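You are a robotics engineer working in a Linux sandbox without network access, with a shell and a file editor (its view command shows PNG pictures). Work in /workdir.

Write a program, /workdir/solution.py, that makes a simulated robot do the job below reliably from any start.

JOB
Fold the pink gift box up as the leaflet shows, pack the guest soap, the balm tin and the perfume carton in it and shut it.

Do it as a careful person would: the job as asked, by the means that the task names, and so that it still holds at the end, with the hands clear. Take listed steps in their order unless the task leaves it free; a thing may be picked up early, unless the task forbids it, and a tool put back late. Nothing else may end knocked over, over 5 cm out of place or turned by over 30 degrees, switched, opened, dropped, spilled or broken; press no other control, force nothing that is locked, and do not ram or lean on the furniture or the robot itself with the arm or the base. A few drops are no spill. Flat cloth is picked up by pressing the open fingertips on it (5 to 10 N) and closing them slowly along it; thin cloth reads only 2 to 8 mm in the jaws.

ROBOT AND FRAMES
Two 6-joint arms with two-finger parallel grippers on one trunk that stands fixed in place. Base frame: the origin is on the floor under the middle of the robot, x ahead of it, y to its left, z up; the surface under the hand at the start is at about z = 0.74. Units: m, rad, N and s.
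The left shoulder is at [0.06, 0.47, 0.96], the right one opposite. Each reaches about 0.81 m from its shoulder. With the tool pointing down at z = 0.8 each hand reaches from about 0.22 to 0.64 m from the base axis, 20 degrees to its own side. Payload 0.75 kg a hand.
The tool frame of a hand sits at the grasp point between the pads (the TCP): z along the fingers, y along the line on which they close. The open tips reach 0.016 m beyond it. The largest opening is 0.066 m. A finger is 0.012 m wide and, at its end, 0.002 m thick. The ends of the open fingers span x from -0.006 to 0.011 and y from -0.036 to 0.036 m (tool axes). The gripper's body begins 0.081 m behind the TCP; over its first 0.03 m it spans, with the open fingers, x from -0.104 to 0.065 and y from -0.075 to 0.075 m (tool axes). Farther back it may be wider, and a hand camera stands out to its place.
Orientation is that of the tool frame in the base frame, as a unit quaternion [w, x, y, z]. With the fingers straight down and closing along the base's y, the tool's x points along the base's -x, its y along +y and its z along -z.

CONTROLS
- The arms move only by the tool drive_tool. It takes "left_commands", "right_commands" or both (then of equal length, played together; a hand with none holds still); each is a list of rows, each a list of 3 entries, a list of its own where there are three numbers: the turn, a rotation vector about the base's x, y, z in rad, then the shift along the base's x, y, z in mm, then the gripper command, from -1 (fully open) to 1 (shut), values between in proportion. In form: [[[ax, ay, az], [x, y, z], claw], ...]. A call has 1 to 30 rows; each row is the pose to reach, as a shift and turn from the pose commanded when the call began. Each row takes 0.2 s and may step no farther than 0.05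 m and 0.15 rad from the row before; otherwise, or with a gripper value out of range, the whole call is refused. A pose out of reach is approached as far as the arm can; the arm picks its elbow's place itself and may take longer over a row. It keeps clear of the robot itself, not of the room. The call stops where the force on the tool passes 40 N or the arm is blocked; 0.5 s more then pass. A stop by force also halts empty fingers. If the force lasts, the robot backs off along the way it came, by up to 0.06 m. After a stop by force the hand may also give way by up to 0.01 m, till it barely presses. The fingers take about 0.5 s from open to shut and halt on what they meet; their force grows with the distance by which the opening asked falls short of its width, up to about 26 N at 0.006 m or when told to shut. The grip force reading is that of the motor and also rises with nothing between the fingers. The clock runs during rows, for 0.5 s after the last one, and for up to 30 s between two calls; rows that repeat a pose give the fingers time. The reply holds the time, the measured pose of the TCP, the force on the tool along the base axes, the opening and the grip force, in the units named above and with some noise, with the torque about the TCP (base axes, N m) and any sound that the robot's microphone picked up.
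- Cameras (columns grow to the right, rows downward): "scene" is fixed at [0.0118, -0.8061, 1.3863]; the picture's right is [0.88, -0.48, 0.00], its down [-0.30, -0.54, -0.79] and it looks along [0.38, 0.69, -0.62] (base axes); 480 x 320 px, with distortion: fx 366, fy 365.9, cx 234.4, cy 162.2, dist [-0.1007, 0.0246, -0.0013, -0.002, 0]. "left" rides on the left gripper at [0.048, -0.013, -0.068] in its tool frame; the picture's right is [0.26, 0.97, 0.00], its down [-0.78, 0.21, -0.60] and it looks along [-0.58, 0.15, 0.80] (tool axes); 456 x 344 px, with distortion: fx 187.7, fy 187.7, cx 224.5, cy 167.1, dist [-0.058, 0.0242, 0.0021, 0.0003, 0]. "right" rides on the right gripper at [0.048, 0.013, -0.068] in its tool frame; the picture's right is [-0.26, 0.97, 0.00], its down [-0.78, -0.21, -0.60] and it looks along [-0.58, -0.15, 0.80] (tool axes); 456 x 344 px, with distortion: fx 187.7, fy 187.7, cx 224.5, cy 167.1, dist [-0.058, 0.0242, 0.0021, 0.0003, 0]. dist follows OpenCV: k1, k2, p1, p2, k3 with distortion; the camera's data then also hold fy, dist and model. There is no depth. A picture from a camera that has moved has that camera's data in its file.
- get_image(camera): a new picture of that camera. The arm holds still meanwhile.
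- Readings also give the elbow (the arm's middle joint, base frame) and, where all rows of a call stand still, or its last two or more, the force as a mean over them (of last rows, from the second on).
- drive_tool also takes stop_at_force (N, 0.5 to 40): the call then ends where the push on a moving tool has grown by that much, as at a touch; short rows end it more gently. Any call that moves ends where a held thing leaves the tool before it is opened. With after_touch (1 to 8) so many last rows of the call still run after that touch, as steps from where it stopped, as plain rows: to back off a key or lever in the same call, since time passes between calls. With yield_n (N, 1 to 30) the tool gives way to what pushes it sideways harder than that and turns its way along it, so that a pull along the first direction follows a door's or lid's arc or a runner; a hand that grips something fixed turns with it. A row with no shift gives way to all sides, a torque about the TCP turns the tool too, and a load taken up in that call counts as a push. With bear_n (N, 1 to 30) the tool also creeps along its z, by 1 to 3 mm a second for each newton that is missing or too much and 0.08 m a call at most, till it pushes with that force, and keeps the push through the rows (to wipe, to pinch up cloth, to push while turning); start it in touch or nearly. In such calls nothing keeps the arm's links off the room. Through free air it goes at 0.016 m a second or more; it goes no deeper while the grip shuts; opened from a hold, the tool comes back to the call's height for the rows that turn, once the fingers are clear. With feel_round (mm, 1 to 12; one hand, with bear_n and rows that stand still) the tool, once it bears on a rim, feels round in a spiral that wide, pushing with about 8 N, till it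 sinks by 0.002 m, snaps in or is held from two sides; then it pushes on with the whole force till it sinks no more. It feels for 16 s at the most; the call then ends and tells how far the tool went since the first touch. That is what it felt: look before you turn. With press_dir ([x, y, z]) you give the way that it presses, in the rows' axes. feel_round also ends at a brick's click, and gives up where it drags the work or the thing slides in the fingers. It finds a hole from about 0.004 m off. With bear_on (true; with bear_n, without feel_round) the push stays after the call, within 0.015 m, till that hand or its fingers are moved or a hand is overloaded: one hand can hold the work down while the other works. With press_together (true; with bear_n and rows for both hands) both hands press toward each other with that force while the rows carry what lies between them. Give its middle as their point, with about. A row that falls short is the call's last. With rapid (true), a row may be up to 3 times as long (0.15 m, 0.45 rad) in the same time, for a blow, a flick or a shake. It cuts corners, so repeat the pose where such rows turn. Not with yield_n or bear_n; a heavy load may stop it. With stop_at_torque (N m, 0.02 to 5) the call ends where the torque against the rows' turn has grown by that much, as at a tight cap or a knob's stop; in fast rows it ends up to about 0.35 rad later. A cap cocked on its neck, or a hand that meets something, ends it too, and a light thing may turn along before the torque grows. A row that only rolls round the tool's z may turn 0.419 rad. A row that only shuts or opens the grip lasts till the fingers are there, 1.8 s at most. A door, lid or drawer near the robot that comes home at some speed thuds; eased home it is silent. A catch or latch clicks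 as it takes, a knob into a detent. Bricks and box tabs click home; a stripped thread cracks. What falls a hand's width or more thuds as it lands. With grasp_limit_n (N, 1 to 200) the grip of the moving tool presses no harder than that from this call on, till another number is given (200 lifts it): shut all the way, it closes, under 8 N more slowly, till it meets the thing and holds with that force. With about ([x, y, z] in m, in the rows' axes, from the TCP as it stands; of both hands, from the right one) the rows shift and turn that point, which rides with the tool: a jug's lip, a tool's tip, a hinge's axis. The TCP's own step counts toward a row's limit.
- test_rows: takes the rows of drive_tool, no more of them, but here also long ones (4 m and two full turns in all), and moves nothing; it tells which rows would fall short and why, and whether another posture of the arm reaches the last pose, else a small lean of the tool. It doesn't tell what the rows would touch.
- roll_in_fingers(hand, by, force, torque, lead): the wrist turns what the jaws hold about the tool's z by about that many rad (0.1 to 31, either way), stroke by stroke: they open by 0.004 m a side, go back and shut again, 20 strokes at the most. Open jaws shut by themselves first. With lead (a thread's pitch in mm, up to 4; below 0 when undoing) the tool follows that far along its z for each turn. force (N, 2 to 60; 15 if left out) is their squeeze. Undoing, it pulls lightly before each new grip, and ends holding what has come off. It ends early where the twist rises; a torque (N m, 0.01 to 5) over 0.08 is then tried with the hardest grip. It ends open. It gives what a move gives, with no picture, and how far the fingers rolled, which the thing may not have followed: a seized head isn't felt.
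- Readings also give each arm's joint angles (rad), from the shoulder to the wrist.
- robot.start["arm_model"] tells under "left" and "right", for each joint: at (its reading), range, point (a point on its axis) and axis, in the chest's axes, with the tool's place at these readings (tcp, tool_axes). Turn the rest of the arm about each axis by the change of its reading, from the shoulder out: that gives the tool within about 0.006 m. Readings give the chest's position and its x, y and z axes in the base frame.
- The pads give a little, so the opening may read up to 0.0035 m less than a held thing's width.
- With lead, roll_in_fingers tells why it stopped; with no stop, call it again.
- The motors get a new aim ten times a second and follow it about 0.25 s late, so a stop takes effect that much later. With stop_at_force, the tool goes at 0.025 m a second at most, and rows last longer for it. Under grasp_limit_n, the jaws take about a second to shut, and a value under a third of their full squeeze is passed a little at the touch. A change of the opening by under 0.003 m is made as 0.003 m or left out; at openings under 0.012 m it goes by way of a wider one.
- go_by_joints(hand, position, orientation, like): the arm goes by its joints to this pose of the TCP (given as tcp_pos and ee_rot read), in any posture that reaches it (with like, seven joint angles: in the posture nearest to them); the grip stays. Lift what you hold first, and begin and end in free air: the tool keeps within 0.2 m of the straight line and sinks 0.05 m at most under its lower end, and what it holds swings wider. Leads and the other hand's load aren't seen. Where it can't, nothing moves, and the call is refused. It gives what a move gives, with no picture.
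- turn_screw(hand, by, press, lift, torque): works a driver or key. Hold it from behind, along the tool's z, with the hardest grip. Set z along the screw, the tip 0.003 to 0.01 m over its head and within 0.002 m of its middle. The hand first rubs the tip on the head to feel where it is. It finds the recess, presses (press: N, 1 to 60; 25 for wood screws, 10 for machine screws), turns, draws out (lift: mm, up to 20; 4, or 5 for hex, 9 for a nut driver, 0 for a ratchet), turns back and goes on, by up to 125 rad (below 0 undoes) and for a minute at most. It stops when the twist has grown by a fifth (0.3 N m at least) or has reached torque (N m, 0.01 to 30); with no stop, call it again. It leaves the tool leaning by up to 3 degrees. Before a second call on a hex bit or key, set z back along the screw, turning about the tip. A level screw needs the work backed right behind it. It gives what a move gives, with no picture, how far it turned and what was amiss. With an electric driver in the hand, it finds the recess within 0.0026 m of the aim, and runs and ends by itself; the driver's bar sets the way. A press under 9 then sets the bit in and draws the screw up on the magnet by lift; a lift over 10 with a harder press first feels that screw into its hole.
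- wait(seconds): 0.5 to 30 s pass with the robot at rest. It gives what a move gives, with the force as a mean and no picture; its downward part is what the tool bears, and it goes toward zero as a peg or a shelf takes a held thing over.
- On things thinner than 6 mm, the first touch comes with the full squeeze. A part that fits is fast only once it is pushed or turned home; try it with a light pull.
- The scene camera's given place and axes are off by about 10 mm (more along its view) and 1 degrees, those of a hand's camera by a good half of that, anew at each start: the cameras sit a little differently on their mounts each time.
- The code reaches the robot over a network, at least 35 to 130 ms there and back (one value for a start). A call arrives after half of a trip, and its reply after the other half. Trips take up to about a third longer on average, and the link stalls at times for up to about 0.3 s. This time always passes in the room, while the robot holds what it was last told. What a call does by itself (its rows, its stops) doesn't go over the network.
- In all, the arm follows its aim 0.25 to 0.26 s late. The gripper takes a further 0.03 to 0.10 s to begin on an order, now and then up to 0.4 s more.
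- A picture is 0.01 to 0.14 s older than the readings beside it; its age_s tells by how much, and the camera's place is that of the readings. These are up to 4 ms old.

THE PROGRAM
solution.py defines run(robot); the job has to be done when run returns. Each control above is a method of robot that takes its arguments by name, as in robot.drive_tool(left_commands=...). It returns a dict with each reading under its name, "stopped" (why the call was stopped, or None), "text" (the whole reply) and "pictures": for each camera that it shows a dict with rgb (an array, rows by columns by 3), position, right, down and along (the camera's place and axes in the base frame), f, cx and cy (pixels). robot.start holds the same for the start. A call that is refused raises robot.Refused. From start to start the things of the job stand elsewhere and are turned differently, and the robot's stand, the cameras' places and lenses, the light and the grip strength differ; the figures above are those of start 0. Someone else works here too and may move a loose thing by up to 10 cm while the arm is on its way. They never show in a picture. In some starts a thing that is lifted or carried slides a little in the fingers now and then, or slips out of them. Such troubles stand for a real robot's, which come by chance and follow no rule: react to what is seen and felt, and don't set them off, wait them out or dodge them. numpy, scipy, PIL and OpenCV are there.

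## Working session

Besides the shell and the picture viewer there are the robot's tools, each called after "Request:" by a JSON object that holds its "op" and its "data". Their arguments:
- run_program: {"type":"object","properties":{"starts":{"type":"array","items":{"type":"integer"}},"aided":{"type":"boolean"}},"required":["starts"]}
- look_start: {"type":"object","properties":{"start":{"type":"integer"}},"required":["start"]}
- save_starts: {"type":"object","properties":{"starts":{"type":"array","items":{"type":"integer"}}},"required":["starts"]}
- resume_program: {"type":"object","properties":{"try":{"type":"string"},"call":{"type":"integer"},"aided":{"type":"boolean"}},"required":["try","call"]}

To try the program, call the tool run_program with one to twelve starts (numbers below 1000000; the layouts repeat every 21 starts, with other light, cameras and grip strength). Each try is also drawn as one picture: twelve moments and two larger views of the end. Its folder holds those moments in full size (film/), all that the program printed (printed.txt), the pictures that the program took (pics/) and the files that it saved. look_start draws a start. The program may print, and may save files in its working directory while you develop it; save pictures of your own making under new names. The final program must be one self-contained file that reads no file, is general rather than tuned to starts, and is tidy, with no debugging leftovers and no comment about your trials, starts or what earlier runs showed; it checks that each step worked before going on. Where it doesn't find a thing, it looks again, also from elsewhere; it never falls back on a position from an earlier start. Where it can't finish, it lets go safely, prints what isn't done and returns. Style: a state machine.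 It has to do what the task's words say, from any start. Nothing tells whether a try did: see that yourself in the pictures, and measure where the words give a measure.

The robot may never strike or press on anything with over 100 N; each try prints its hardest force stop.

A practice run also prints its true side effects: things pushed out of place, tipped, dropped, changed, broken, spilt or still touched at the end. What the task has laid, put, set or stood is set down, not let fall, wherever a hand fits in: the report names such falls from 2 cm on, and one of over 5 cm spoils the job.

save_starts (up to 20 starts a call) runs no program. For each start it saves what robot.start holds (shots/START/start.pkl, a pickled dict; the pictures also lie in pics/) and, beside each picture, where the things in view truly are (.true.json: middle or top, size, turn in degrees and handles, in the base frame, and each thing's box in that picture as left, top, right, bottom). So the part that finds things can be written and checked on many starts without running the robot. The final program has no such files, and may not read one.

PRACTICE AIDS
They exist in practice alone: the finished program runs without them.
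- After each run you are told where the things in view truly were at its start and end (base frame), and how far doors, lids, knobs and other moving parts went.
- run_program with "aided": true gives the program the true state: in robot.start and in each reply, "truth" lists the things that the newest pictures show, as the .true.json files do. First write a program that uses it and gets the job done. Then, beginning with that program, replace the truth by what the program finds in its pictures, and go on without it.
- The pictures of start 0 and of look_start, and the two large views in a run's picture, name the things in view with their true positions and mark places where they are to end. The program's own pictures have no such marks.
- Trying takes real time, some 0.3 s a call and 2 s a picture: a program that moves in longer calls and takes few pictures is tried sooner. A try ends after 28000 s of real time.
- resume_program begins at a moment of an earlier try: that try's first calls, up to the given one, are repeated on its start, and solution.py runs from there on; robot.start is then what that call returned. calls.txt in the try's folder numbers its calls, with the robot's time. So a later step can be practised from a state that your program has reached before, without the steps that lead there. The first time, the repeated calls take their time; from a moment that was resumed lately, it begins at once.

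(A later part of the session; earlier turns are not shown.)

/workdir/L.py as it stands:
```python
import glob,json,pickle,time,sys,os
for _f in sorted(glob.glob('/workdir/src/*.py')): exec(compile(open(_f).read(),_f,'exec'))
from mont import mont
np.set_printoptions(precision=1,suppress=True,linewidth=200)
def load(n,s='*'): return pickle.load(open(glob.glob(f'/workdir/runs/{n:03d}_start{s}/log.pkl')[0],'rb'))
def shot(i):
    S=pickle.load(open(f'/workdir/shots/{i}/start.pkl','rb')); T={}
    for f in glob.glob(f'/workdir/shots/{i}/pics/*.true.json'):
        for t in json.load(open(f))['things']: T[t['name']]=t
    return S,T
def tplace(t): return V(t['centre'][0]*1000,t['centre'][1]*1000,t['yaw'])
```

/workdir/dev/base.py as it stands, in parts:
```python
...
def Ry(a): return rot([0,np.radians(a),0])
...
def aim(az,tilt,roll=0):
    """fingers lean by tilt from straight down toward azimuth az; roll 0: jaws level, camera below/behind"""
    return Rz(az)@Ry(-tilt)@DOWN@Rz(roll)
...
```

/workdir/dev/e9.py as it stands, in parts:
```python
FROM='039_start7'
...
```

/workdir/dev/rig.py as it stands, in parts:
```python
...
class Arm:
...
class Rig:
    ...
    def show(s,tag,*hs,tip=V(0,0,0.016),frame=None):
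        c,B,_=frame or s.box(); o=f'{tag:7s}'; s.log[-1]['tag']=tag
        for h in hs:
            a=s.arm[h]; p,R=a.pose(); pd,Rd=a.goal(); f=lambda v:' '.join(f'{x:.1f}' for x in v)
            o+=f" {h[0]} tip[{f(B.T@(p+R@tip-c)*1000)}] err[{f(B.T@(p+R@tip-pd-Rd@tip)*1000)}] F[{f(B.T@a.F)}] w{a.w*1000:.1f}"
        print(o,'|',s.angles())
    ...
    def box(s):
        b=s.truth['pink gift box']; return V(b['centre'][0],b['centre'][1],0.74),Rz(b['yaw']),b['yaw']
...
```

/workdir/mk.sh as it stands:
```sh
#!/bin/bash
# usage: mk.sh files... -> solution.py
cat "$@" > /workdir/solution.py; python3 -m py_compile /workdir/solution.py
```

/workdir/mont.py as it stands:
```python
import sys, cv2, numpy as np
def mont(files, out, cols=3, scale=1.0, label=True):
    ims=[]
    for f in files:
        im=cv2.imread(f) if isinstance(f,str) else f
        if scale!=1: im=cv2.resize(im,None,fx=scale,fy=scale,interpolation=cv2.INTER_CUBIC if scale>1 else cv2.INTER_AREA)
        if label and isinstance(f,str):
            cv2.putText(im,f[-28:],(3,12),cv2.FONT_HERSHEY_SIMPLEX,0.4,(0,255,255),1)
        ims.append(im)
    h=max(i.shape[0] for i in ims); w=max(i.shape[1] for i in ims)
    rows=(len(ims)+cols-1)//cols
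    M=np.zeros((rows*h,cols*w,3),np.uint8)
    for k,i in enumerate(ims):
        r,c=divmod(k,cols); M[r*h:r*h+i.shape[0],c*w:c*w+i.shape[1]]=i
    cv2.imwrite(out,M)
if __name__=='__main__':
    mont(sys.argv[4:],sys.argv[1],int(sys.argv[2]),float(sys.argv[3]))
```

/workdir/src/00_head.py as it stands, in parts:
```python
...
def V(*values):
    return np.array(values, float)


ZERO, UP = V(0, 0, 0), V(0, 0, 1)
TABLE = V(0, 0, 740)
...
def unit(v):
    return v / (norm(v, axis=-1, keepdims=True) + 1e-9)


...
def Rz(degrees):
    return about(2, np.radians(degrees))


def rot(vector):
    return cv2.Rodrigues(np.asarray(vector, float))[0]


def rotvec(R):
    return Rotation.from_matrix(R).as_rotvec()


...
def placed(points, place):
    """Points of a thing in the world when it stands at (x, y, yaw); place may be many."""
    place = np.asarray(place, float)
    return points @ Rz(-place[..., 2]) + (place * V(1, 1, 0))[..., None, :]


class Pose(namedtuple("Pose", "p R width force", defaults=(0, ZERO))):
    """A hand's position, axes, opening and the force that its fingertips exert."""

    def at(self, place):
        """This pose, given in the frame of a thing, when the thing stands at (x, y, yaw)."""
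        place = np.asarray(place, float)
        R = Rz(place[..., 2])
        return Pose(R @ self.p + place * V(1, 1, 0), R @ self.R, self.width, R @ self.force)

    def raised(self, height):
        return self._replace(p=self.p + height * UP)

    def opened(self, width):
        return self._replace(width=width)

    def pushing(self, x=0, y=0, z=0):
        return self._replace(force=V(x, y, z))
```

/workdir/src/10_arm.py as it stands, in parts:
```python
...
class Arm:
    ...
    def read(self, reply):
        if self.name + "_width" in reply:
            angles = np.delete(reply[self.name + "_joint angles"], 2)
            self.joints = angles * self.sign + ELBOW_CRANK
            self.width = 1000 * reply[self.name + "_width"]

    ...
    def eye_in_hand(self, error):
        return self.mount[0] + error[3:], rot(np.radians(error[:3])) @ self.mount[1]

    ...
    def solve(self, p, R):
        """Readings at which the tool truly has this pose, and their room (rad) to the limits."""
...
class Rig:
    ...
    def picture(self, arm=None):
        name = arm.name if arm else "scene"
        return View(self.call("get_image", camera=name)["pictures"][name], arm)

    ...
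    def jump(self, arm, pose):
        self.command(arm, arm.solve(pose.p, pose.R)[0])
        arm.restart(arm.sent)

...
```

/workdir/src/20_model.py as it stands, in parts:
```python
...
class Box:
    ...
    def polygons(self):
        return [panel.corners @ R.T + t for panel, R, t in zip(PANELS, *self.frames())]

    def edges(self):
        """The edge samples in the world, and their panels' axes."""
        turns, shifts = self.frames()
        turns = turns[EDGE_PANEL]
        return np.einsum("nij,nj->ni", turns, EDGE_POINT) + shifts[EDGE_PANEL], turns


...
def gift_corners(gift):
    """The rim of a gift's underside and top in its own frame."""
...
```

```bash
cd /workdir
sed -i '/least_squares/d' src/00_head.py && cat > src/30_vision.py <<'E'
# ---------------------------------------------------------------- seeing

# The table top as a grid of cells.
CELL = 4
GROUND = np.stack(np.meshgrid(np.arange(100., 900, CELL), np.arange(-760., 760, CELL), 0,
                              indexing="ij"), -1)[:, :, 0]


def camera_pose(picture):
    u, _, vt = np.linalg.svd(V(picture["right"], picture["down"], picture["along"]).T)
    return 1000 * V(*picture["position"]) - TABLE, u @ vt


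def grown(mask, size):
    """The mask widened by size pixels, or narrowed if size is negative."""
    disc = cv2.getStructuringElement(cv2.MORPH_ELLIPSE, (2 * abs(size) + 1,) * 2)
    return (cv2.dilate if size > 0 else cv2.erode)(mask.astype(np.uint8), disc) > 0


class View:
    """An undistorted picture, its camera and its pixels sorted by colour."""

    def __init__(self, picture, arm=None):
        self.arm = arm
        if arm:
            self.joints, self.width = arm.joints, arm.width
        self.eye, self.axes = arm.eye(arm.joints) if arm else camera_pose(picture)
        self.focus = V(picture["f"], picture.get("fy", picture["f"]))
        self.centre = V(picture["cx"], picture["cy"])
        lens = np.c_[np.r_[np.diag(self.focus), [[0, 0]]], np.r_[self.centre, 1]]
        rgb = cv2.undistort(np.float32(picture["rgb"]), lens, V(*picture.get("dist", [0] * 5)))
        self.shape = rgb.shape[:2]

        # Colours count relative to the blue table's, which cancels the camera's cast.
        r, g, b = cv2.split(np.log(cv2.GaussianBlur(rgb, (0, 0), 0.8) + 4))
        bluish = (b - r > 0.07) & (g > 3.8)
        red, blue, light = r - g, b - g, g
        cast = [np.median(c[bluish]) if bluish.sum() > 1500 else usual
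                for c, usual in ((red, -0.12), (blue, 0.12), (light, 4.8))]
        red, blue, light = red - cast[0], blue - cast[1], light - cast[2]
        self.table = (red - blue < 0.15) & (red < 0.13) & (light > -1.1)
        self.pink = (red > 0.27) & (red + 2 * blue > 0.06) & (red - 2 * blue > 0.36) & (light > -1.2)
        self.paper = (blue < -0.15) & (red < 0.27) & (light > 0.25)
        cream = (blue < -0.175) & (red < 0.4) & (light > np.where(blue < -0.3, -1, -0.2))
        self.gifts = {SOAP: cream & (red < 0.15), TIN: cream & (red >= 0.15),
                      CARTON: (red > 0.4) & (red - 2 * blue < 0.36) & (light < 0)}
        sharp = cv2.GaussianBlur(rgb, (0, 0), 0.6)
        self.grey = sharp.mean(2)
        self.redness = sharp[..., 0] - np.exp(cast[0]) * sharp[..., 1]

    def pixels(self, points, error=np.zeros(6)):
        """Where the points show, with the camera turned and shifted by error."""
        return self.project((points - self.eye - error[3:]) @ rot(np.radians(error[:3])) @ self.axes)

    def project(self, points):
        return points[..., :2] / np.maximum(points[..., 2:], 5) * self.focus + self.centre

    def correct(self, error):
        self.eye, self.axes = self.eye + error[3:], rot(np.radians(error[:3])) @ self.axes

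    def cover(self, solids, zoom=1, error=np.zeros(6)):
        """The pixels that convex solids, given by their corners, cover."""
        mask = np.zeros(np.multiply(self.shape, zoom), np.uint8)
        corners = np.int32(16 * ((self.pixels(np.vstack(solids), error) + 0.5) * zoom - 0.5))
        for part in np.split(corners, np.cumsum([len(solid) for solid in solids[:-1]], dtype=int)):
            cv2.fillConvexPoly(mask, cv2.convexHull(part), 1, shift=4)
        return mask.view(bool)

    def support(self, solids, good, bad):
        """How many more good pixels than bad ones the solids cover."""
        mask = self.cover(solids)
        return np.count_nonzero(mask & good) - np.count_nonzero(mask & bad)

    def from_above(self, image, height=0):
        """An image's values on the grid of the table, for things of that height."""
        at = np.float32(self.pixels(GROUND + height * UP))
        return cv2.remap(np.float32(image), at, None, cv2.INTER_LINEAR)


def sample(image, pixels, order=1):
    return map_coordinates(image, [pixels[..., 1], pixels[..., 0]], order=order)


def across(project, points, along, outward):
    """The pixels of edge points and the unit vectors there that lead out across the edge."""
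    pixels = project(points)
    normals = unit(project(points + 0.1 * along) - pixels)[:, ::-1] * V(1, -1)
    side = np.sum(normals * (project(points + 0.1 * outward) - pixels), 1, keepdims=True)
    return pixels, np.where(side < 0, -normals, normals)


def find_edges(image, inside, outside, pixels, normals, reach):
    """Where along each normal the image falls from an inside pixel to an outside one."""
    steps = np.arange(-reach - 3, reach + 3.1, 0.5)
    line = pixels[:, None] + steps[:, None] * normals[:, None]
    values = sample(image, line)
    fall = values[:, 4:-6] - values[:, 6:-4]
    before, here, after = fall[:, :-2], fall[:, 1:-1], fall[:, 2:]
    merit = (here * (here >= before) * (here > after) / (1 + (steps[6:-6] / reach) ** 2)
             * sample(inside, line[:, 2:-10], 0) * sample(outside, line[:, 12:], 0))
    best = np.arange(len(line)), merit.argmax(1)
    found = merit[best] > 2
    shift = steps[6:-6][best[1]] + (0.25 * (before - after) / (before + after - 2 * here - 1e-6))[best]
    return found, (pixels + shift[:, None] * normals)[found], normals[found]


def climb(score, x, steps, halvings=3):
    """Raise score(x) by trying steps along each coordinate, ever shorter ones."""
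    best, moves = score(x), np.diag(np.asarray(steps, float))
    for _ in range(halvings):
        before = -np.inf
        while best > before:
            before = best
            for move in np.r_[moves, -moves]:
                value = score(x + move)
                if value > best:
                    best, x = value, x + move
        moves = moves / 2
    return best, x


def refine(errors, x, prior, spread, scale, noise):
    """One robust Gauss-Newton step; values with no spread stay as they are."""
    free = spread > 0
    e = errors(x)
    J = np.transpose([(errors(x + 1e-3 * d) - e) / 1e-3 for d in np.diag(spread)[free]])
    away, step = (x - prior)[free] / spread[free], np.zeros(free.sum())
    for _ in range(6):
        weighted = J.T / (1 + ((e + J @ step) / scale) ** 2) / noise ** 2
        step = -np.linalg.solve(weighted @ J + np.eye(len(step)), weighted @ e + away)
    return x + step @ np.diag(spread)[free]


def outline_marks(view, box, error, reach):
    """Match the model's outline with the edges between card and table in a view."""
    points, turns = box.edges()
    along, face = np.einsum("nij,nj->ni", turns, EDGE_ALONG), turns[..., 2]
    pixels, normals = across(lambda p: view.pixels(p, error), points, along, np.cross(along, face))
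    free = ~sample(view.cover(box.polygons(), 3, error), (pixels + normals + 0.5) * 3 - 0.5, 0)
    # The outline runs along the outer face of upright card and along the top of level card.
    outer = np.sign(np.sum((view.pixels(points + face, error) - pixels) * normals, 1))
    depth = CARD / 2 * outer * (1 - face[:, 2] ** 2) + 1.1 * face[:, 2] * np.abs(face[:, 2])
    pixels = view.pixels(points + depth[:, None] * face, error)
    found, pixels, normals = find_edges(view.redness, view.pink, view.table,
                                        pixels[free], normals[free], reach)
    index = np.flatnonzero(free)[found]
    return index, depth[index, None], pixels, normals


def fit_outline(views, box, spread, camera_spread, reaches):
    """Fit the box and the cameras to the outline: the box, the cameras' errors, the matches."""
    size = len(box.values)
    x = prior = np.r_[box.values, np.zeros(6 * len(views))]
    spread = np.r_[spread, np.tile(np.repeat(camera_spread, 3), len(views))]

    def errors(x):
        points, turns = Box(x[:size]).edges()
        return np.concatenate([
            np.sum((view.pixels(points[i] + depth * turns[i, :, 2], error) - pixels) * normals, 1)
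            for view, error, (i, depth, pixels, normals) in zip(views, x[size:].reshape(-1, 6), marks)])

    for reach in reaches:
        marks = [outline_marks(view, Box(x[:size]), error, reach)
                 for view, error in zip(views, x[size:].reshape(-1, 6))]
        x = refine(errors, x, prior, spread, reach / 3, reach * 0.7)
    return Box(x[:size]), x[size:].reshape(-1, 6), np.count_nonzero(np.abs(errors(x)) < 1)


def find_blank(views):
    """The flat blank's rough place, from its shape alone."""
    votes = sum(view.from_above(1.0 * view.pink - view.table - view.paper) for view in views)
    best = -np.inf, None
    for yaw in range(-180, 180, 6):
        shape = np.zeros((129, 129), np.float32)
        for corners in Box((0, 0, yaw)).polygons():
            cv2.fillPoly(shape, [np.int32(corners[:, 1::-1] / CELL + 64.5)], 1)
        match = cv2.filter2D(votes, -1, shape, borderType=cv2.BORDER_CONSTANT)
        if match.max() > best[0]:
            best = match.max(), GROUND.reshape(-1, 3)[match.argmax()] + V(0, 0, yaw)
    return Box(best[1])


def locate_camera(view, blank):
    """Put the view's camera where the flat blank shows it to be; tell if that worked."""
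    seen = climb(lambda place: view.support(Box(place).polygons(), view.pink, view.table),
                 blank.place, (24, 24, 6))[1]
    turn = Rz(blank.place[2] - seen[2])
    view.eye = turn @ (view.eye - seen * V(1, 1, 0)) + blank.place * V(1, 1, 0)
    view.axes = turn @ view.axes
    _, errors, matches = fit_outline([view], blank, 0 * blank.values, (4, 20) if view.arm else (1, 15),
                                     (18, 12, 8, 5, 3, 2, 2))
    view.correct(errors[0])
    return matches > 90 and misfit([view], blank) < 0.02


def misfit(views, box):
    """The share of the model's pixels in which the views contradict it."""
    wrong = right = 0
    for view in views:
        mask = view.cover(box.polygons())
        labels = cv2.connectedComponents(np.uint8(grown(view.pink, -1)))[1]
        card = np.isin(labels, labels[mask]) & (labels > 0)
        wrong += np.count_nonzero(grown(mask, -2) & view.table | card & ~grown(mask, 2))
        right += np.count_nonzero(mask & view.pink)
    return (wrong + 10) / (right + 10)


def finger_edges(arm, width):
    """Points on the fingers' outline in the tool frame, with the way along and out."""
    edges = []
    for s, (back, front, tip, slope, flare) in ((arm.side, (-2.37, 7.44, 17.25, 0.102, 0.249)),
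                                                (-arm.side, (-2.48, 7.29, 17.75, 0.203, 0.199))):
        corner, outer = V(back, s * width / 2, tip), V(front, s * (width / 2 + 2), tip)
        for start, along, outward, distances in (
                (corner, V(-slope, 0, -1), V(-1, 0, 0), np.arange(2, 40, 3)),
                (corner, V(1, 0, 0), UP, np.linspace(2, 8, 6)),
                (outer, V(0.27, s * flare, -1), V(1, s, 0), np.arange(4, 32, 2.5))):
            edges += [(start + d * along, along, outward) for d in distances]
    return np.array(edges).transpose(1, 0, 2)


def finger_errors(arm, views, reach):
    """Find the fingers' outline; gives a function that tells how far a camera mount misses it."""
    def project(points, error=arm.mount_error):
        eye, axes = arm.eye_in_hand(error)
        return views[0].project((points - eye) @ axes)

    marks = []
    for view in views:
        points, along, outward = finger_edges(arm, view.width)
        behind = view.table | view.pink | view.paper
        dark = view.grey < 0.6 * np.median(view.grey[behind])
        found, pixels, normals = find_edges(-view.grey, dark, behind & ~dark,
                                            *across(project, points, along, outward), reach)
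        marks.append((points[found], pixels, normals))
    points, pixels, normals = map(np.vstack, zip(*marks))
    return lambda error: np.sum((project(points, error) - pixels) * normals, 1)


MOUNT_SPREAD = V(0.6, 0.6, 0.6, 4, 4, 4)


def fit_mount(arm, views):
    """Find how the camera sits on the hand from where the fingers show."""
    for reach in (24, 16, 10, 6, 4, 3):
        arm.mount_error = refine(finger_errors(arm, views, reach), arm.mount_error, 0,
                                 MOUNT_SPREAD, reach / 3, reach)


def calibrate(arms, sightings, blank):
    """Fit the joints' offsets and the cameras' mounts to where the cameras were found.

    sightings holds a list for each place that the blank has had, the present one last:
    the views with their cameras' poses in the box frame. Gives the blank and the typical miss.
    """
    fingers = [finger_errors(arm, [view for group in sightings for view, _, _ in group
                                   if view.arm is arm][-6:], 3) for arm in arms]

    def misses(x):
        for arm, values in zip(arms, x[:24].reshape(2, 12)):
            arm.offset, arm.mount_error = values[:6], values[6:]
        out = []
        for group, place in zip(sightings, x[24:].reshape(-1, 3)):
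            for view, eye, axes in group:
                p, R = view.arm.eye(view.joints)
                ahead = placed(V(eye + 130 * axes[:, 2]), place)[0] - p - 130 * R[:, 2]
                out.append(np.r_[3 * np.degrees(rotvec(Rz(place[2]) @ axes @ R.T)), ahead])
        return np.ravel(out)

    def errors(x):
        return np.concatenate([misses(x)] + [f(arm.mount_error) for f, arm in zip(fingers, arms)])

    def place_from(view, eye, axes):
        p, R = view.arm.eye(view.joints)
        turn = R @ axes.T
        return V(*(p - turn @ eye)[:2], np.degrees(np.arctan2(turn[1, 0], turn[0, 0])))

    places = np.ravel([place_from(*group[0]) for group in sightings])
    x = np.r_[np.ravel([(arm.offset, arm.mount_error) for arm in arms]), places]
    spread = np.r_[np.tile(np.r_[[0.04] * 6, MOUNT_SPREAD], 2), [200] * len(places)]
    for scale in (30, 10, 4, 2, 2):
        x = refine(errors, x, np.r_[np.zeros(24), places], spread, scale, 1)
    return Box(x[-3:]), np.percentile(np.abs(misses(x)), 80)


E
cat > t.py <<'E'
from L import *
np.set_printoptions(precision=2)
for st in (4,13,7):
    S,T=shot(st); L=load(10,st); arms=[Arm(h,S) for h in('right','left')]; vs=[]; t0=time.time()
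    for l in L:
        for a in arms:
            a.read(l['r'])
            if a.name in l['r']['pictures']: vs.append(View(l['r']['pictures'][a.name],a))
    b=find_blank(vs[:6]); print(len(vs),b.place,tplace(T['pink gift box']),time.time()-t0)
    for a in arms: fit_mount(a,[v for v in vs if v.arm is a][:3]); print(a.mount_error,[round(v.width) for v in vs if v.arm is a])
    G=[]
    for v in vs:
        if locate_camera(v,b): B=Rz(b.place[2]); G.append((v,B.T@(v.eye-b.place*V(1,1,0)),B.T@v.axes))
    print(len(G),time.time()-t0)
    b,m=calibrate(arms,[G],b); print(b.place,m,time.time()-t0); C=pickle.load(open(f'cal{st}.pkl','rb'))
    for a in arms: print(np.degrees(a.offset*a.sign),np.degrees(C[a.name][0]),a.eye_in_hand(a.mount_error)[0],C[a.name][2]*1000)
E
python t.py
```

```text
58 [340. -44. -72.] [335. -20. -82.] 0.7816939353942871
[-0.06 -0.25  0.52 -2.29 -3.13  4.68] [66, 66, 66, 66, 66, 66, 66, 66, 66, 66, 66, 66, 66, 66, 66, 66, 66, 66, 66, 66, 66, 66, 66, 66, 66, 66, 66, 66, 66]
[ 0.07 -0.35 -0.05 -3.01 -1.62 -4.12] [66, 66, 66, 66, 66, 66, 66, 66, 66, 66, 66, 66, 66, 66, 66, 66, 66, 66, 66, 66, 66, 66, 66, 66, 66, 66, 66, 66, 66]
39 2.828334093093872
[336.37 -18.92 -81.64] 0.8327404977035889 3.365621328353882
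[-1.38 -0.45  0.49  4.13 -0.76  1.09] [-1.37 -0.64  0.83  4.12 -0.89  1.14] [ 45.96  10.38 -63.34] [ 45.92  10.33 -63.44]
[ 0.1  -0.03  0.15 -0.79 -0.47 -0.67] [ 0.29  0.04  0.03 -0.84 -0.41 -0.5 ] [ 44.31 -14.79 -71.87] [ 44.39 -14.61 -72.  ]
58 [312.  28. -90.] [314.  -8. -85.] 0.6797893047332764
[-0.   -0.04  0.01 -1.78 -1.07  4.91] [66, 66, 66, 66, 66, 66, 66, 66, 66, 66, 66, 66, 66, 66, 66, 66, 66, 66, 66, 66, 66, 66, 66, 66, 66, 66, 66, 66, 66]
[-0.56 -0.12 -0.25  3.57  6.75 -6.27] [66, 66, 66, 66, 66, 66, 66, 66, 66, 66, 66, 66, 66, 66, 66, 66, 66, 66, 66, 66, 66, 66, 66, 66, 66, 66, 66, 66, 66]
48 2.9482316970825195
[304.38 -10.28 -85.53] 0.9992396969672848 3.577350378036499
[ 0.53 -0.35  1.21 -2.26  1.91  2.27] [-0.35  0.86 -0.79 -2.28  2.39  1.1 ] [ 45.96  12.2  -63.57] [ 45.9   11.84 -63.84]
[ 2.07  0.4  -0.32 -3.98  0.8  -0.56] [ 1.09  0.84 -1.13 -4.04  1.1  -0.86] [ 51.96  -5.31 -73.76] [ 51.81  -5.41 -73.84]
58 [364. -12. -96.] [ 358.   -3. -103.] 0.6405191421508789
[-0.07 -0.38  0.31 -4.97 -3.33  3.66] [66, 66, 66, 66, 66, 66, 66, 66, 66, 66, 66, 66, 66, 66, 66, 66, 66, 66, 66, 66, 66, 66, 66, 66, 66, 66, 66, 66, 66]
[ 0.46  0.36 -0.45  2.26  0.33  7.44] [66, 66, 66, 66, 66, 66, 66, 66, 66, 66, 66, 66, 66, 66, 66, 66, 66, 66, 66, 66, 66, 66, 66, 66, 66, 66, 66, 66, 66]
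42 2.766160726547241
[ 352.28   -0.75 -102.34] 0.9956509390838356 3.326540470123291
[-0.43 -0.19 -0.05  2.12  1.35  2.9 ] [-0.96 -0.02 -0.33  1.92  1.38  3.24] [ 43.21   9.56 -64.76] [ 43.15   9.42 -64.92]
[-0.31 -0.31  0.57 -0.13  1.36  1.65] [-0.69  0.56 -0.93 -0.26  1.72  1.  ] [ 50.42 -12.22 -60.09] [ 50.43 -11.61 -60.27]
```

```bash
cd /workdir && sed -i 's/np.r_\[\[0.04\] \* 6, MOUNT_SPREAD\]/np.r_[OFFSET_SPREAD, MOUNT_SPREAD]/; s/^MOUNT_SPREAD = .*/OFFSET_SPREAD = np.radians([0.9, 0.7, 0.7, 2.5, 2, 2.5])\n&/' src/30_vision.py && cat >> src/30_vision.py <<'E'
def find_leaflet(views, blank):
    """The leaflet's place, or None if there is none to see."""
    classes = [(view, view.paper | view.pink & ~view.cover(blank.polygons())) for view in views]

    def score(place):
        return sum(view.support([placed(LEAFLET, place)], printed, view.table)
                   for view, printed in classes)

    guesses = np.array(list(product(range(480, 800, 60), range(-400, 401, 100), (-35, 0, 35))))
    support, place = climb(score, max(guesses, key=score), (32, 32, 12), 5)
    return place if support > 3000 else None


def find_table(views):
    """The outline of the table top as far as it has been seen: rows (a, b, c) of a x + b y + c < 0."""
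    seen = np.zeros(GROUND.shape[:2], bool)
    for view in views:
        steep = norm(GROUND - view.eye, axis=2) < 2.6 * view.eye[2]
        seen |= steep & grown(view.from_above(grown(view.table, -1)) > 0.5, -4)
    return ConvexHull(GROUND[grown(seen, 4)][:, :2]).equations


def fit_gift(views, gift, place):
    """Fit a gift's outline near a place: how well it fits (up to 1) and its place."""
    classes = [(view, view.gifts[gift] if gift is CARTON else view.gifts[SOAP] | view.gifts[TIN])
               for view in views]
    classes = [(view, own, ~own & (view.table | view.pink)) for view, own in classes]
    corners = gift_corners(gift)

    def score(place):
        return sum(view.support([placed(corners, place)], good, bad) for view, good, bad in classes)

    starts = [place + V(0, 0, turn) for turn in ((0,) if gift is TIN else (0, 45, 90, 135))]
    support, place = max((climb(score, start, (8, 8, 12), 5) for start in starts), key=lambda f: f[0])
    area = sum(np.count_nonzero(view.cover([placed(corners, place)])) for view in views)
    return support / (area + 20), place


def find_gift(views, gift, where, hidden=()):
    """A gift's place among the table's cells in where, or None; hidden solids are left out."""
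    best = 0.5, None
    for view in views:
        own = view.gifts[gift] & ~view.cover(hidden) if hidden else view.gifts[gift]
        share = cv2.blur(view.from_above(own, gift.height), (9, 9)) * where
        if share.max() > 0.45:
            quality, place = fit_gift([view], gift, GROUND.reshape(-1, 3)[share.argmax()])
            quality -= norm(place[:2] - view.eye[:2]) / 4000
            if quality > best[0]:
                best = quality, place
    return best[1]


E
cat > src/40_plan.py <<'E'
# ---------------------------------------------------------------- room to work

# Balls (x, y, z, radius in the tool frame) that hold the rail, body, cameras and open fingers.
HAND_BALLS = V(*[(0, y, -80, 28) for y in (-48, -24, 0, 24, 48)],
               (-5, 0, -115, 38), (0, 0, -160, 35), (0, 0, -200, 42),
               (-88, 0, -110, 32), (-50, 0, -118, 15), (50, 13, -72, 15), (50, -13, -72, 15),
               (7, 30, -42, 19), (7, -30, -42, 19), (3, 0, 0, 15))


def hand_balls(pose):
    return HAND_BALLS[:, :3] @ np.swapaxes(pose.R, -1, -2) + pose.p[..., None, :]


def viewpoint(arm, target, distance, tilt=35, spin=0, lean=0, ahead=0):
    """The pose in which the camera sees the target between the fingertips, or ahead of them."""
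    R = aim(90 * arm.side, tilt, (90 + spin) * arm.side) @ Ry(lean)
    eye = arm.mount[0]
    return Pose(target - R @ (eye + distance * Ry(-ahead) @ unit(TIP * UP - eye)), R, FULL_OPEN)


class Room:
    """The table's outline and the leaflet's place."""

    def __init__(self, table=None, leaflet=None):
        self.table, self.leaflet = table, leaflet

    def on_table(self, points):
        """How far inside the table's edge the points lie."""
        return -(points[..., :2] @ self.table[:, :2].T + self.table[:, 2]).max(-1)

    def clearance(self, points):
        """How far the points are from the platform and the leaflet."""
        def outside(*gaps):
            return norm(np.maximum(gaps, 0), axis=0) + np.minimum(np.max(gaps, 0), 0)

        gap = outside(points[..., 0] - PLATFORM_X, points[..., 2] - PLATFORM_Z)
        if self.leaflet is None:
            return gap
        x, y, z = np.moveaxis((points - self.leaflet * V(1, 1, 0)) @ Rz(self.leaflet[2]), -1, 0)
        depth, half, height = LEAFLET[3]
        front = (z * depth - x * height) / np.hypot(depth, height)
        return np.minimum(gap, outside(front, np.abs(y) - half, z - height))

    def margin(self, arm, pose):
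        """The room (mm) that a hand has in a pose; a joint near its limit counts as little room."""
        joints, room = arm.solve(pose.p, pose.R)
        gaps = self.clearance(hand_balls(pose)) - HAND_BALLS[:, 3]
        return np.minimum(gaps.min(-1), 150 * np.minimum(room + 0.04, joints[..., 4] - 0.2))


E
cat > src/50_job.py <<'E'
# ---------------------------------------------------------------- the job

# Viewpoints (distance, tilt, spin, lean, ahead) from which the arms are calibrated.
HIGH_VIEWS = ((520, 50, 0, 10, 0), (520, 5, -80, 0, 20), (380, 20, -45, 0, 0),
              (330, 0, 0, 10, 0), (400, 35, 50, 10, 0))
LOW_VIEWS = ()


class Job:
    def __init__(self, robot):
        self.rig = Rig(robot)
        self.right, self.left = self.arms = self.rig.arms
        self.room, self.box, self.gifts, self.sightings = Room(), None, {}, []
        self.state = "survey"

    def go(self, arm, *way, **options):
        self.rig.move({arm: way}, **options)

    def overview(self, arm):
        return viewpoint(arm, V(390, -60, 0), 480, 40, lean=10)

    def sight(self, views):
        turn, origin = Rz(self.box.place[2]), self.box.place * V(1, 1, 0)
        return [(view, (view.eye - origin) @ turn, turn.T @ view.axes)
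                for view in views if locate_camera(view, self.box)]

    def survey(self):
        for arm in sorted(self.arms, key=lambda arm: arm.side * arm.pose().p[1]):
            self.rig.jump(arm, self.overview(arm))
        views = [self.rig.picture(arm) for arm in self.arms]
        scene = self.rig.picture()
        self.box = find_blank(views + [scene])
        middle = placed(V((0, 30, 0)), self.box.place)[0]
        for arm in self.arms:
            for numbers in HIGH_VIEWS:
                pose = viewpoint(arm, middle, *numbers)
                if self.room.margin(arm, pose) > 15:
                    self.go(arm, pose)
                    views.append(self.rig.picture(arm))
                else:
                    print('skip', arm.name, numbers)
            self.go(arm, self.overview(arm))
            fit_mount(arm, [view for view in views if view.arm is arm])
        self.sightings = [self.sight(views)]
        self.box, miss = calibrate(self.arms, self.sightings, self.box)
        for view in views:
            view.eye, view.axes = view.arm.eye(view.joints)
        ok = locate_camera(scene, self.box)
        views.append(scene)
        self.room = Room(find_table(views), find_leaflet(views, self.box))
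        for gift in GIFTS:
            self.gifts[gift] = find_gift(views, gift, self.room.on_table(GROUND) > 0, [placed(LEAFLET, self.room.leaflet)])
        self.dev = views, miss, ok
        return "done"

    def run(self):
        while self.state != "done":
            self.state = self.step()

    def step(self):
        return getattr(self, self.state)()


def run(robot):
    Job(robot).run()
E
cat > dev/wrap.py <<'E'


# ======== development only ========
import pickle, glob, time, copy, traceback
np.set_printoptions(precision=1,suppress=True,linewidth=200)
LOG=[]; TRUTH={}; SNAP={}; LAST={}
def tplace(t): return V(t['centre'][0]*1000,t['centre'][1]*1000,t['yaw'])
def tname(n): return 'pink gift box '+({'front':'front wall','top':'wall top','inner':'inner wall','back':'back wall','flap':'lid flap'}.get(n,n) if isinstance(n,str) else ('right ' if n[1]>0 else 'left ')+n[0].replace('wing','lid wing'))
def short(n): return n if isinstance(n,str) else ''.join(w[0] for w in n[0].split())+'+-'[n[1]<0]
def note(r):
    LAST.update({k:v for k,v in r.items() if k!='pictures'})
    for t in r.get('truth') or []: TRUTH[t['name']]=t
    if r.get('heard'): print('   heard',r['heard'])
    if r.get('stopped'): print('   STOP',r['stopped'][:110],[f'{f.name}:{f.lineno}' for f in traceback.extract_stack()[-8:-4]])
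_call=Rig.call
def call(self,tool,**k):
    r=_call(self,tool,**k); note(r); LOG.append(dict(tool=tool,k=k,r=r,truth=dict(TRUTH))); return r
Rig.call=call
def key(r): return (round(r['clock'],1),tuple(r['left_tcp_pos']))
_step=Job.step
def step(self):
    robot=self.rig.robot; self.rig.robot=None; s=self.sightings
    if self.state not in ('survey','clear','drag','sharpen','plan'): self.sightings=[]
    SNAP[key(LAST)]=pickle.dumps(freeze(self)); self.rig.robot=robot; self.sightings=s
    print(f'[{len(LOG)}] {LAST["clock"]:.1f} {self.state}')
    if self.state==globals().get('STOP'): return 'done'
    return _step(self)
Job.step=step
def freeze(o):
    import io
    class P(pickle.Pickler):
        def persistent_id(s,x): return x.__name__ if isinstance(x,type) and globals().get(x.__name__) is x else ('G',x.name) if isinstance(x,Gift) else None
    f=io.BytesIO(); P(f).dump(o); return f.getvalue()
def thaw(b):
    import io
    class U(pickle.Unpickler):
        def persistent_load(s,n): return globals()[n] if isinstance(n,str) else [g for g in GIFTS if g.name==n[1]][0]
    return U(io.BytesIO(b)).load()
def run(robot):
    note(robot.start); LOG.append(dict(tool='start',r=robot.start,truth=dict(TRUTH))); t0=time.process_time()
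    if robot.start['clock']>0:
        S=pickle.load(open(f'/workdir/runs/{FROM}/snap.pkl','rb')); k=min(S,key=lambda k:abs(k[0]-robot.start['clock'])); print('resume',k,robot.start['clock'])
        job=thaw(pickle.loads(S[k])); job.rig.robot=robot; LAST.setdefault('left_tcp_pos',k[1])
        if 'AT' in globals(): job.state=AT
    else: job=Job(robot)
    try:
        job.run()
        if 'after' in globals(): after(job)
    finally:
        print('calls',len(LOG),'pics',sum(l['tool']=='get_image' for l in LOG),'cpu',round(time.process_time()-t0),'clock',LAST['clock'])
        job.rig.robot=None; SNAP[(1e9,0)]=pickle.dumps(freeze(job)) if globals().get('KEEP') else None
        pickle.dump(LOG,open('log.pkl','wb')); pickle.dump(SNAP,open('snap.pkl','wb'))
E
cat > dev/x1.py <<'E'
def after(j):
    print(len(j.sightings[0]),j.dev[1:],'box',j.box.place-tplace(TRUTH['pink gift box']),'leaf',j.room.leaflet,[None if p is None else (p-tplace(TRUTH[g.name]))[:2].round().tolist() for g,p in j.gifts.items()])
E
./mk.sh src/*.py dev/wrap.py dev/x1.py && cat > t.py <<'E'
from L import *
S,T=shot(0); R=Room()
for h in('left','right'):
    a=Arm(h,S); print(viewpoint(a,V(390,-60,0),480,40,lean=10).p)
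    for n in HIGH_VIEWS:
        print(h,n,*[(viewpoint(a,c,*n).p.round(),R.margin(a,viewpoint(a,c,*n)).round().item()) for c in(V(330,-210,0),V(400,0,0),V(480,-100,0))])
E
python t.py; df -h /workdir | tail -1; python - <<'E'
import json,glob
print(sorted({t['name'] for f in glob.glob('/workdir/shots/*/pics/*.true.json') for t in json.load(open(f))['things']}))
E
```

```text
[266.2 144.2 317. ]
left (520, 50, 0, 10, 0) (array([193.,  72., 305.]), 89.0) (array([263., 282., 305.]), 119.0) (array([343., 182., 305.]), 147.0)
left (520, 5, -80, 0, 20) (array([219., 142., 238.]), 135.0) (array([289., 352., 238.]), 135.0) (array([369., 252., 238.]), 144.0)
left (380, 20, -45, 0, 0) (array([208., -52., 220.]), 89.0) (array([278., 158., 220.]), 110.0) (array([358.,  58., 220.]), 107.0)
left (330, 0, 0, 10, 0) (array([ 256., -239.,  234.]), -186.0) (array([326., -29., 234.]), -9.0) (array([ 406., -129.,  234.]), -143.0)
left (400, 35, 50, 10, 0) (array([ 296., -119.,  302.]), 39.0) (array([366.,  91., 302.]), 125.0) (array([446.,  -9., 302.]), 29.0)
[ 266.4 -260.7  318.1]
right (520, 50, 0, 10, 0) (array([ 193., -488.,  306.]), 29.0) (array([ 263., -278.,  306.]), 120.0) (array([ 343., -378.,  306.]), 82.0)
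right (520, 5, -80, 0, 20) (array([ 215., -561.,  236.]), 110.0) (array([ 285., -351.,  236.]), 134.0) (array([ 365., -451.,  236.]), 143.0)
right (380, 20, -45, 0, 0) (array([ 206., -365.,  219.]), 85.0) (array([ 276., -155.,  219.]), 110.0) (array([ 356., -255.,  219.]), 127.0)
right (330, 0, 0, 10, 0) (array([ 256., -179.,  233.]), 124.0) (array([326.,  31., 233.]), -10.0) (array([406., -69., 233.]), 19.0)
right (400, 35, 50, 10, 0) (array([ 298., -299.,  301.]), 123.0) (array([368., -89., 301.]), 123.0) (array([ 448., -189.,  301.]), 107.0)
/dev/vda        252G  1.8G   80G   3% /
['balm tin', 'gift box leaflet', 'guest soap', 'perfume carton', 'pink gift box', 'pink gift box back wall', 'pink gift box front wall', 'pink gift box inner wall', 'pink gift box inside', 'pink gift box left back ear', 'pink gift box left front ear', 'pink gift box left lid wing', 'pink gift box left side', 'pink gift box lid', 'pink gift box lid flap', 'pink gift box right back ear', 'pink gift box right front ear', 'pink gift box right lid wing', 'pink gift box right side', 'pink gift box wall top']
```

```bash
cd /workdir && python - <<'E'
p='src/50_job.py'; s=open(p).read()
s=s.replace("(330, 0, 0, 10, 0)","(330, 15, 0, 10, 0)")
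s=s.replace('''    def overview(self, arm):
        return viewpoint(arm, V(390, -60, 0), 480, 40, lean=10)
''','''    def rest(self, arm):
        return viewpoint(arm, V(380, -330 * arm.side, 0), 420, 10, lean=10)
''')
s=s.replace('''            self.rig.jump(arm, self.overview(arm))
        views = [self.rig.picture(arm) for arm in self.arms]
        scene = self.rig.picture()
''','''            self.rig.jump(arm, self.rest(arm))
        sides = [self.rig.picture(arm) for arm in self.arms]
        scene = self.rig.picture()
        self.rig.move({arm: [viewpoint(arm, V(390, -60, 0), 480, 40, lean=10)] for arm in self.arms})
        views = [self.rig.picture(arm) for arm in self.arms]
        self.go(self.left, self.rest(self.left))
''')
s=s.replace("self.go(arm, self.overview(arm))","self.go(arm, self.rest(arm))").replace("        for view in views:\n            view.eye","        views += sides\n        for view in views:\n            view.eye")
open(p,'w').write(s)
E
./mk.sh src/*.py dev/wrap.py dev/x1.py
```

```text
(no output)
```

Request:
{"op": "run_program", "data": {"starts": [0], "aided": true}}

```text
start 0: the program ran to its end; ended at 45 s after 29 calls; force stops 0; side effects: none; picture: runs/044_start0/film.png
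truly, at the start (base frame, m): pink gift box middle [0.307, -0.2, 0.741], turned -121.0 degrees; guest soap middle [0.366, 0.072, 0.749], turned 176.0 degrees; pink gift box inside top [0.308, -0.201, 0.743], turned -121.0 degrees; balm tin middle [0.474, -0.029, 0.749], turned 88.0 degrees; perfume carton middle [0.24, -0.457, 0.75], turned -96.0 degrees; pink gift box left front ear middle [0.294, -0.068, 0.741], turned to -0.0 degrees (shut 90.0, open 0.0); pink gift box left side middle [0.362, -0.108, 0.741], turned to 0.0 degrees (shut 90.0, open 0.0); pink gift box inner wall middle [0.2, -0.136, 0.741], turned to 0.0 degrees (shut 90.0, open 0.0); pink gift box wall top middle [0.22, -0.148, 0.741], turned to -0.0 degrees (shut 90.0, open 0.0); pink gift box front wall middle [0.24, -0.16, 0.741], turned to -0.0 degrees (shut 90.0, open 0.0); pink gift box left back ear middle [0.427, -0.148, 0.741], turned to 0.0 degrees (shut 90.0, open 0.0); pink gift box right back ear middle [0.317, -0.331, 0.741], turned to 0.0 degrees (shut 90.0, open 0.0); pink gift box back wall middle [0.373, -0.24, 0.741], turned to -0.0 degrees (shut 90.0, open 0.0); pink gift box right lid wing middle [0.387, -0.361, 0.741], turned to 0.0 degrees (shut 90.0, open 0.0); pink gift box right side middle [0.251, -0.292, 0.741], turned to 0.0 degrees (shut 90.0, open 0.0); pink gift box left lid wing middle [0.486, -0.195, 0.741], turned to 0.0 degrees (shut 90.0, open 0.0)
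truly, at the end (base frame, m): pink gift box middle [0.307, -0.2, 0.741], turned -121.0 degrees; guest soap middle [0.366, 0.072, 0.749], turned 176.0 degrees; pink gift box inside top [0.308, -0.201, 0.743], turned -121.0 degrees; balm tin middle [0.474, -0.029, 0.749], turned 88.0 degrees; perfume carton middle [0.24, -0.457, 0.75], turned -96.0 degrees; pink gift box right back ear middle [0.317, -0.331, 0.741], turned to 0.0 degrees (shut 90.0, open 0.0); pink gift box right side middle [0.251, -0.292, 0.741], turned to 0.0 degrees (shut 90.0, open 0.0); pink gift box right lid wing middle [0.387, -0.361, 0.741], turned to 0.0 degrees (shut 90.0, open 0.0); pink gift box right front ear middle [0.184, -0.251, 0.741], turned to -0.0 degrees (shut 90.0, open 0.0); pink gift box back wall middle [0.373, -0.24, 0.741], turned to -0.0 degrees (shut 90.0, open 0.0); pink gift box lid middle [0.435, -0.277, 0.741], turned to -0.0 degrees (shut 90.0, open 0.0); pink gift box front wall middle [0.24, -0.16, 0.741], turned to -0.0 degrees (shut 90.0, open 0.0); pink gift box wall top middle [0.22, -0.148, 0.741], turned to -0.0 degrees (shut 90.0, open 0.0); pink gift box lid flap middle [0.493, -0.311, 0.741], turned to 0.0 degrees (shut 90.0, open 0.0); pink gift box inner wall middle [0.2, -0.136, 0.741], turned to 0.0 degrees (shut 90.0, open 0.0); pink gift box left back ear middle [0.427, -0.148, 0.741], turned to 0.0 degrees (shut 90.0, open 0.0)
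truly, parts that move: pink gift box left front ear turns from 90 (shut) to 0 (open) degrees: -0 at the start, -0 to -0 on the way, -0 at the end; pink gift box left side turns from 90 (shut) to 0 (open) degrees: 0 at the start, 0 to 0 on the way, 0 at the end; pink gift box inner wall turns from 90 (shut) to 0 (open) degrees: 0 at the start, 0 to 0 on the way, 0 at the end; pink gift box wall top turns from 90 (shut) to 0 (open) degrees: -0 at the start, -0 to -0 on the way, -0 at the end; pink gift box front wall turns from 90 (shut) to 0 (open) degrees: -0 at the start, -0 to -0 on the way, -0 at the end; pink gift box left back ear turns from 90 (shut) to 0 (open) degrees: 0 at the start, 0 to 0 on the way, 0 at the end; pink gift box right back ear turns from 90 (shut) to 0 (open) degrees: 0 at the start, 0 to 0 on the way, 0 at the end; pink gift box back wall turns from 90 (shut) to 0 (open) degrees: -0 at the start, -0 to -0 on the way, -0 at the end
[1] 0.0 survey
skip left (330, 15, 0, 10, 0)
7 (np.float64(0.9658319865800019), np.True_) box [-4.8  1.  -0.5] leaf [ 568.  -302.    -8.2] [[4.0, 1.0], [-5.0, 5.0], [2.0, -1.0]]
calls 30 pics 14 cpu 2 clock 44.7
```

```bash
cd /workdir && cat >> L.py <<'E'
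def views_of(L,arms=None):
    arms=arms or [Arm(h,L[0]['r']) for h in('right','left')]; vs=[]
    for l in L[1:]:
        for a in arms: a.read(l['r'])
        for c,d in l['r']['pictures'].items(): v=View(d,{a.name:a for a in arms}.get(c)); v.d=d; v.truth=l['truth']; vs.append(v)
    return arms,vs
def bgr(v):
    d=v.d; K=V((d['f'],0,d['cx']),(0,d['fy'],d['cy']),(0,0,1)); return cv2.undistort(d['rgb'],K,d['dist'])[...,::-1].copy()
def classes(v):
    im=bgr(v)//2
    for m,c in((v.table,(160,80,0)),(v.pink,(120,60,255)),(v.paper,(255,255,255)),(v.gifts[SOAP],(0,255,0)),(v.gifts[TIN],(0,220,255)),(v.gifts[CARTON],(255,0,200))): im[m]=c
    return im
def draw(v,polys,im=None,z=1,err=np.zeros(6),col=(0,255,0)):
    im=cv2.resize(bgr(v),None,fx=z,fy=z,interpolation=cv2.INTER_CUBIC) if im is None else im
    cv2.polylines(im,[np.int32(16*((v.pixels(p,err)+.5)*z-.5)) for p in polys],True,col,1,cv2.LINE_AA,4); return im
E
cat > t.py <<'E'
from L import *
L=load(44); arms,vs=views_of(L); b=find_blank(vs[2:5]); print(b.place); ims=[]
for v in vs[2:]:
    ok=locate_camera(v,b); print(ok,round(misfit([v],b),3),end=' | '); ims.append(draw(v,b.polygons(),classes(v)))
mont(ims,'view/a.png',4)
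E
python t.py
```

```text
[ 300. -208. -120.]
True 0.001 | True 0.013 | True 0.006 | True 0.001 | True 0.001 | True 0.018 | False 0.048 | False 0.054 | True 0.001 | True 0.001 | False 0.024 | False 0.042 | 
```

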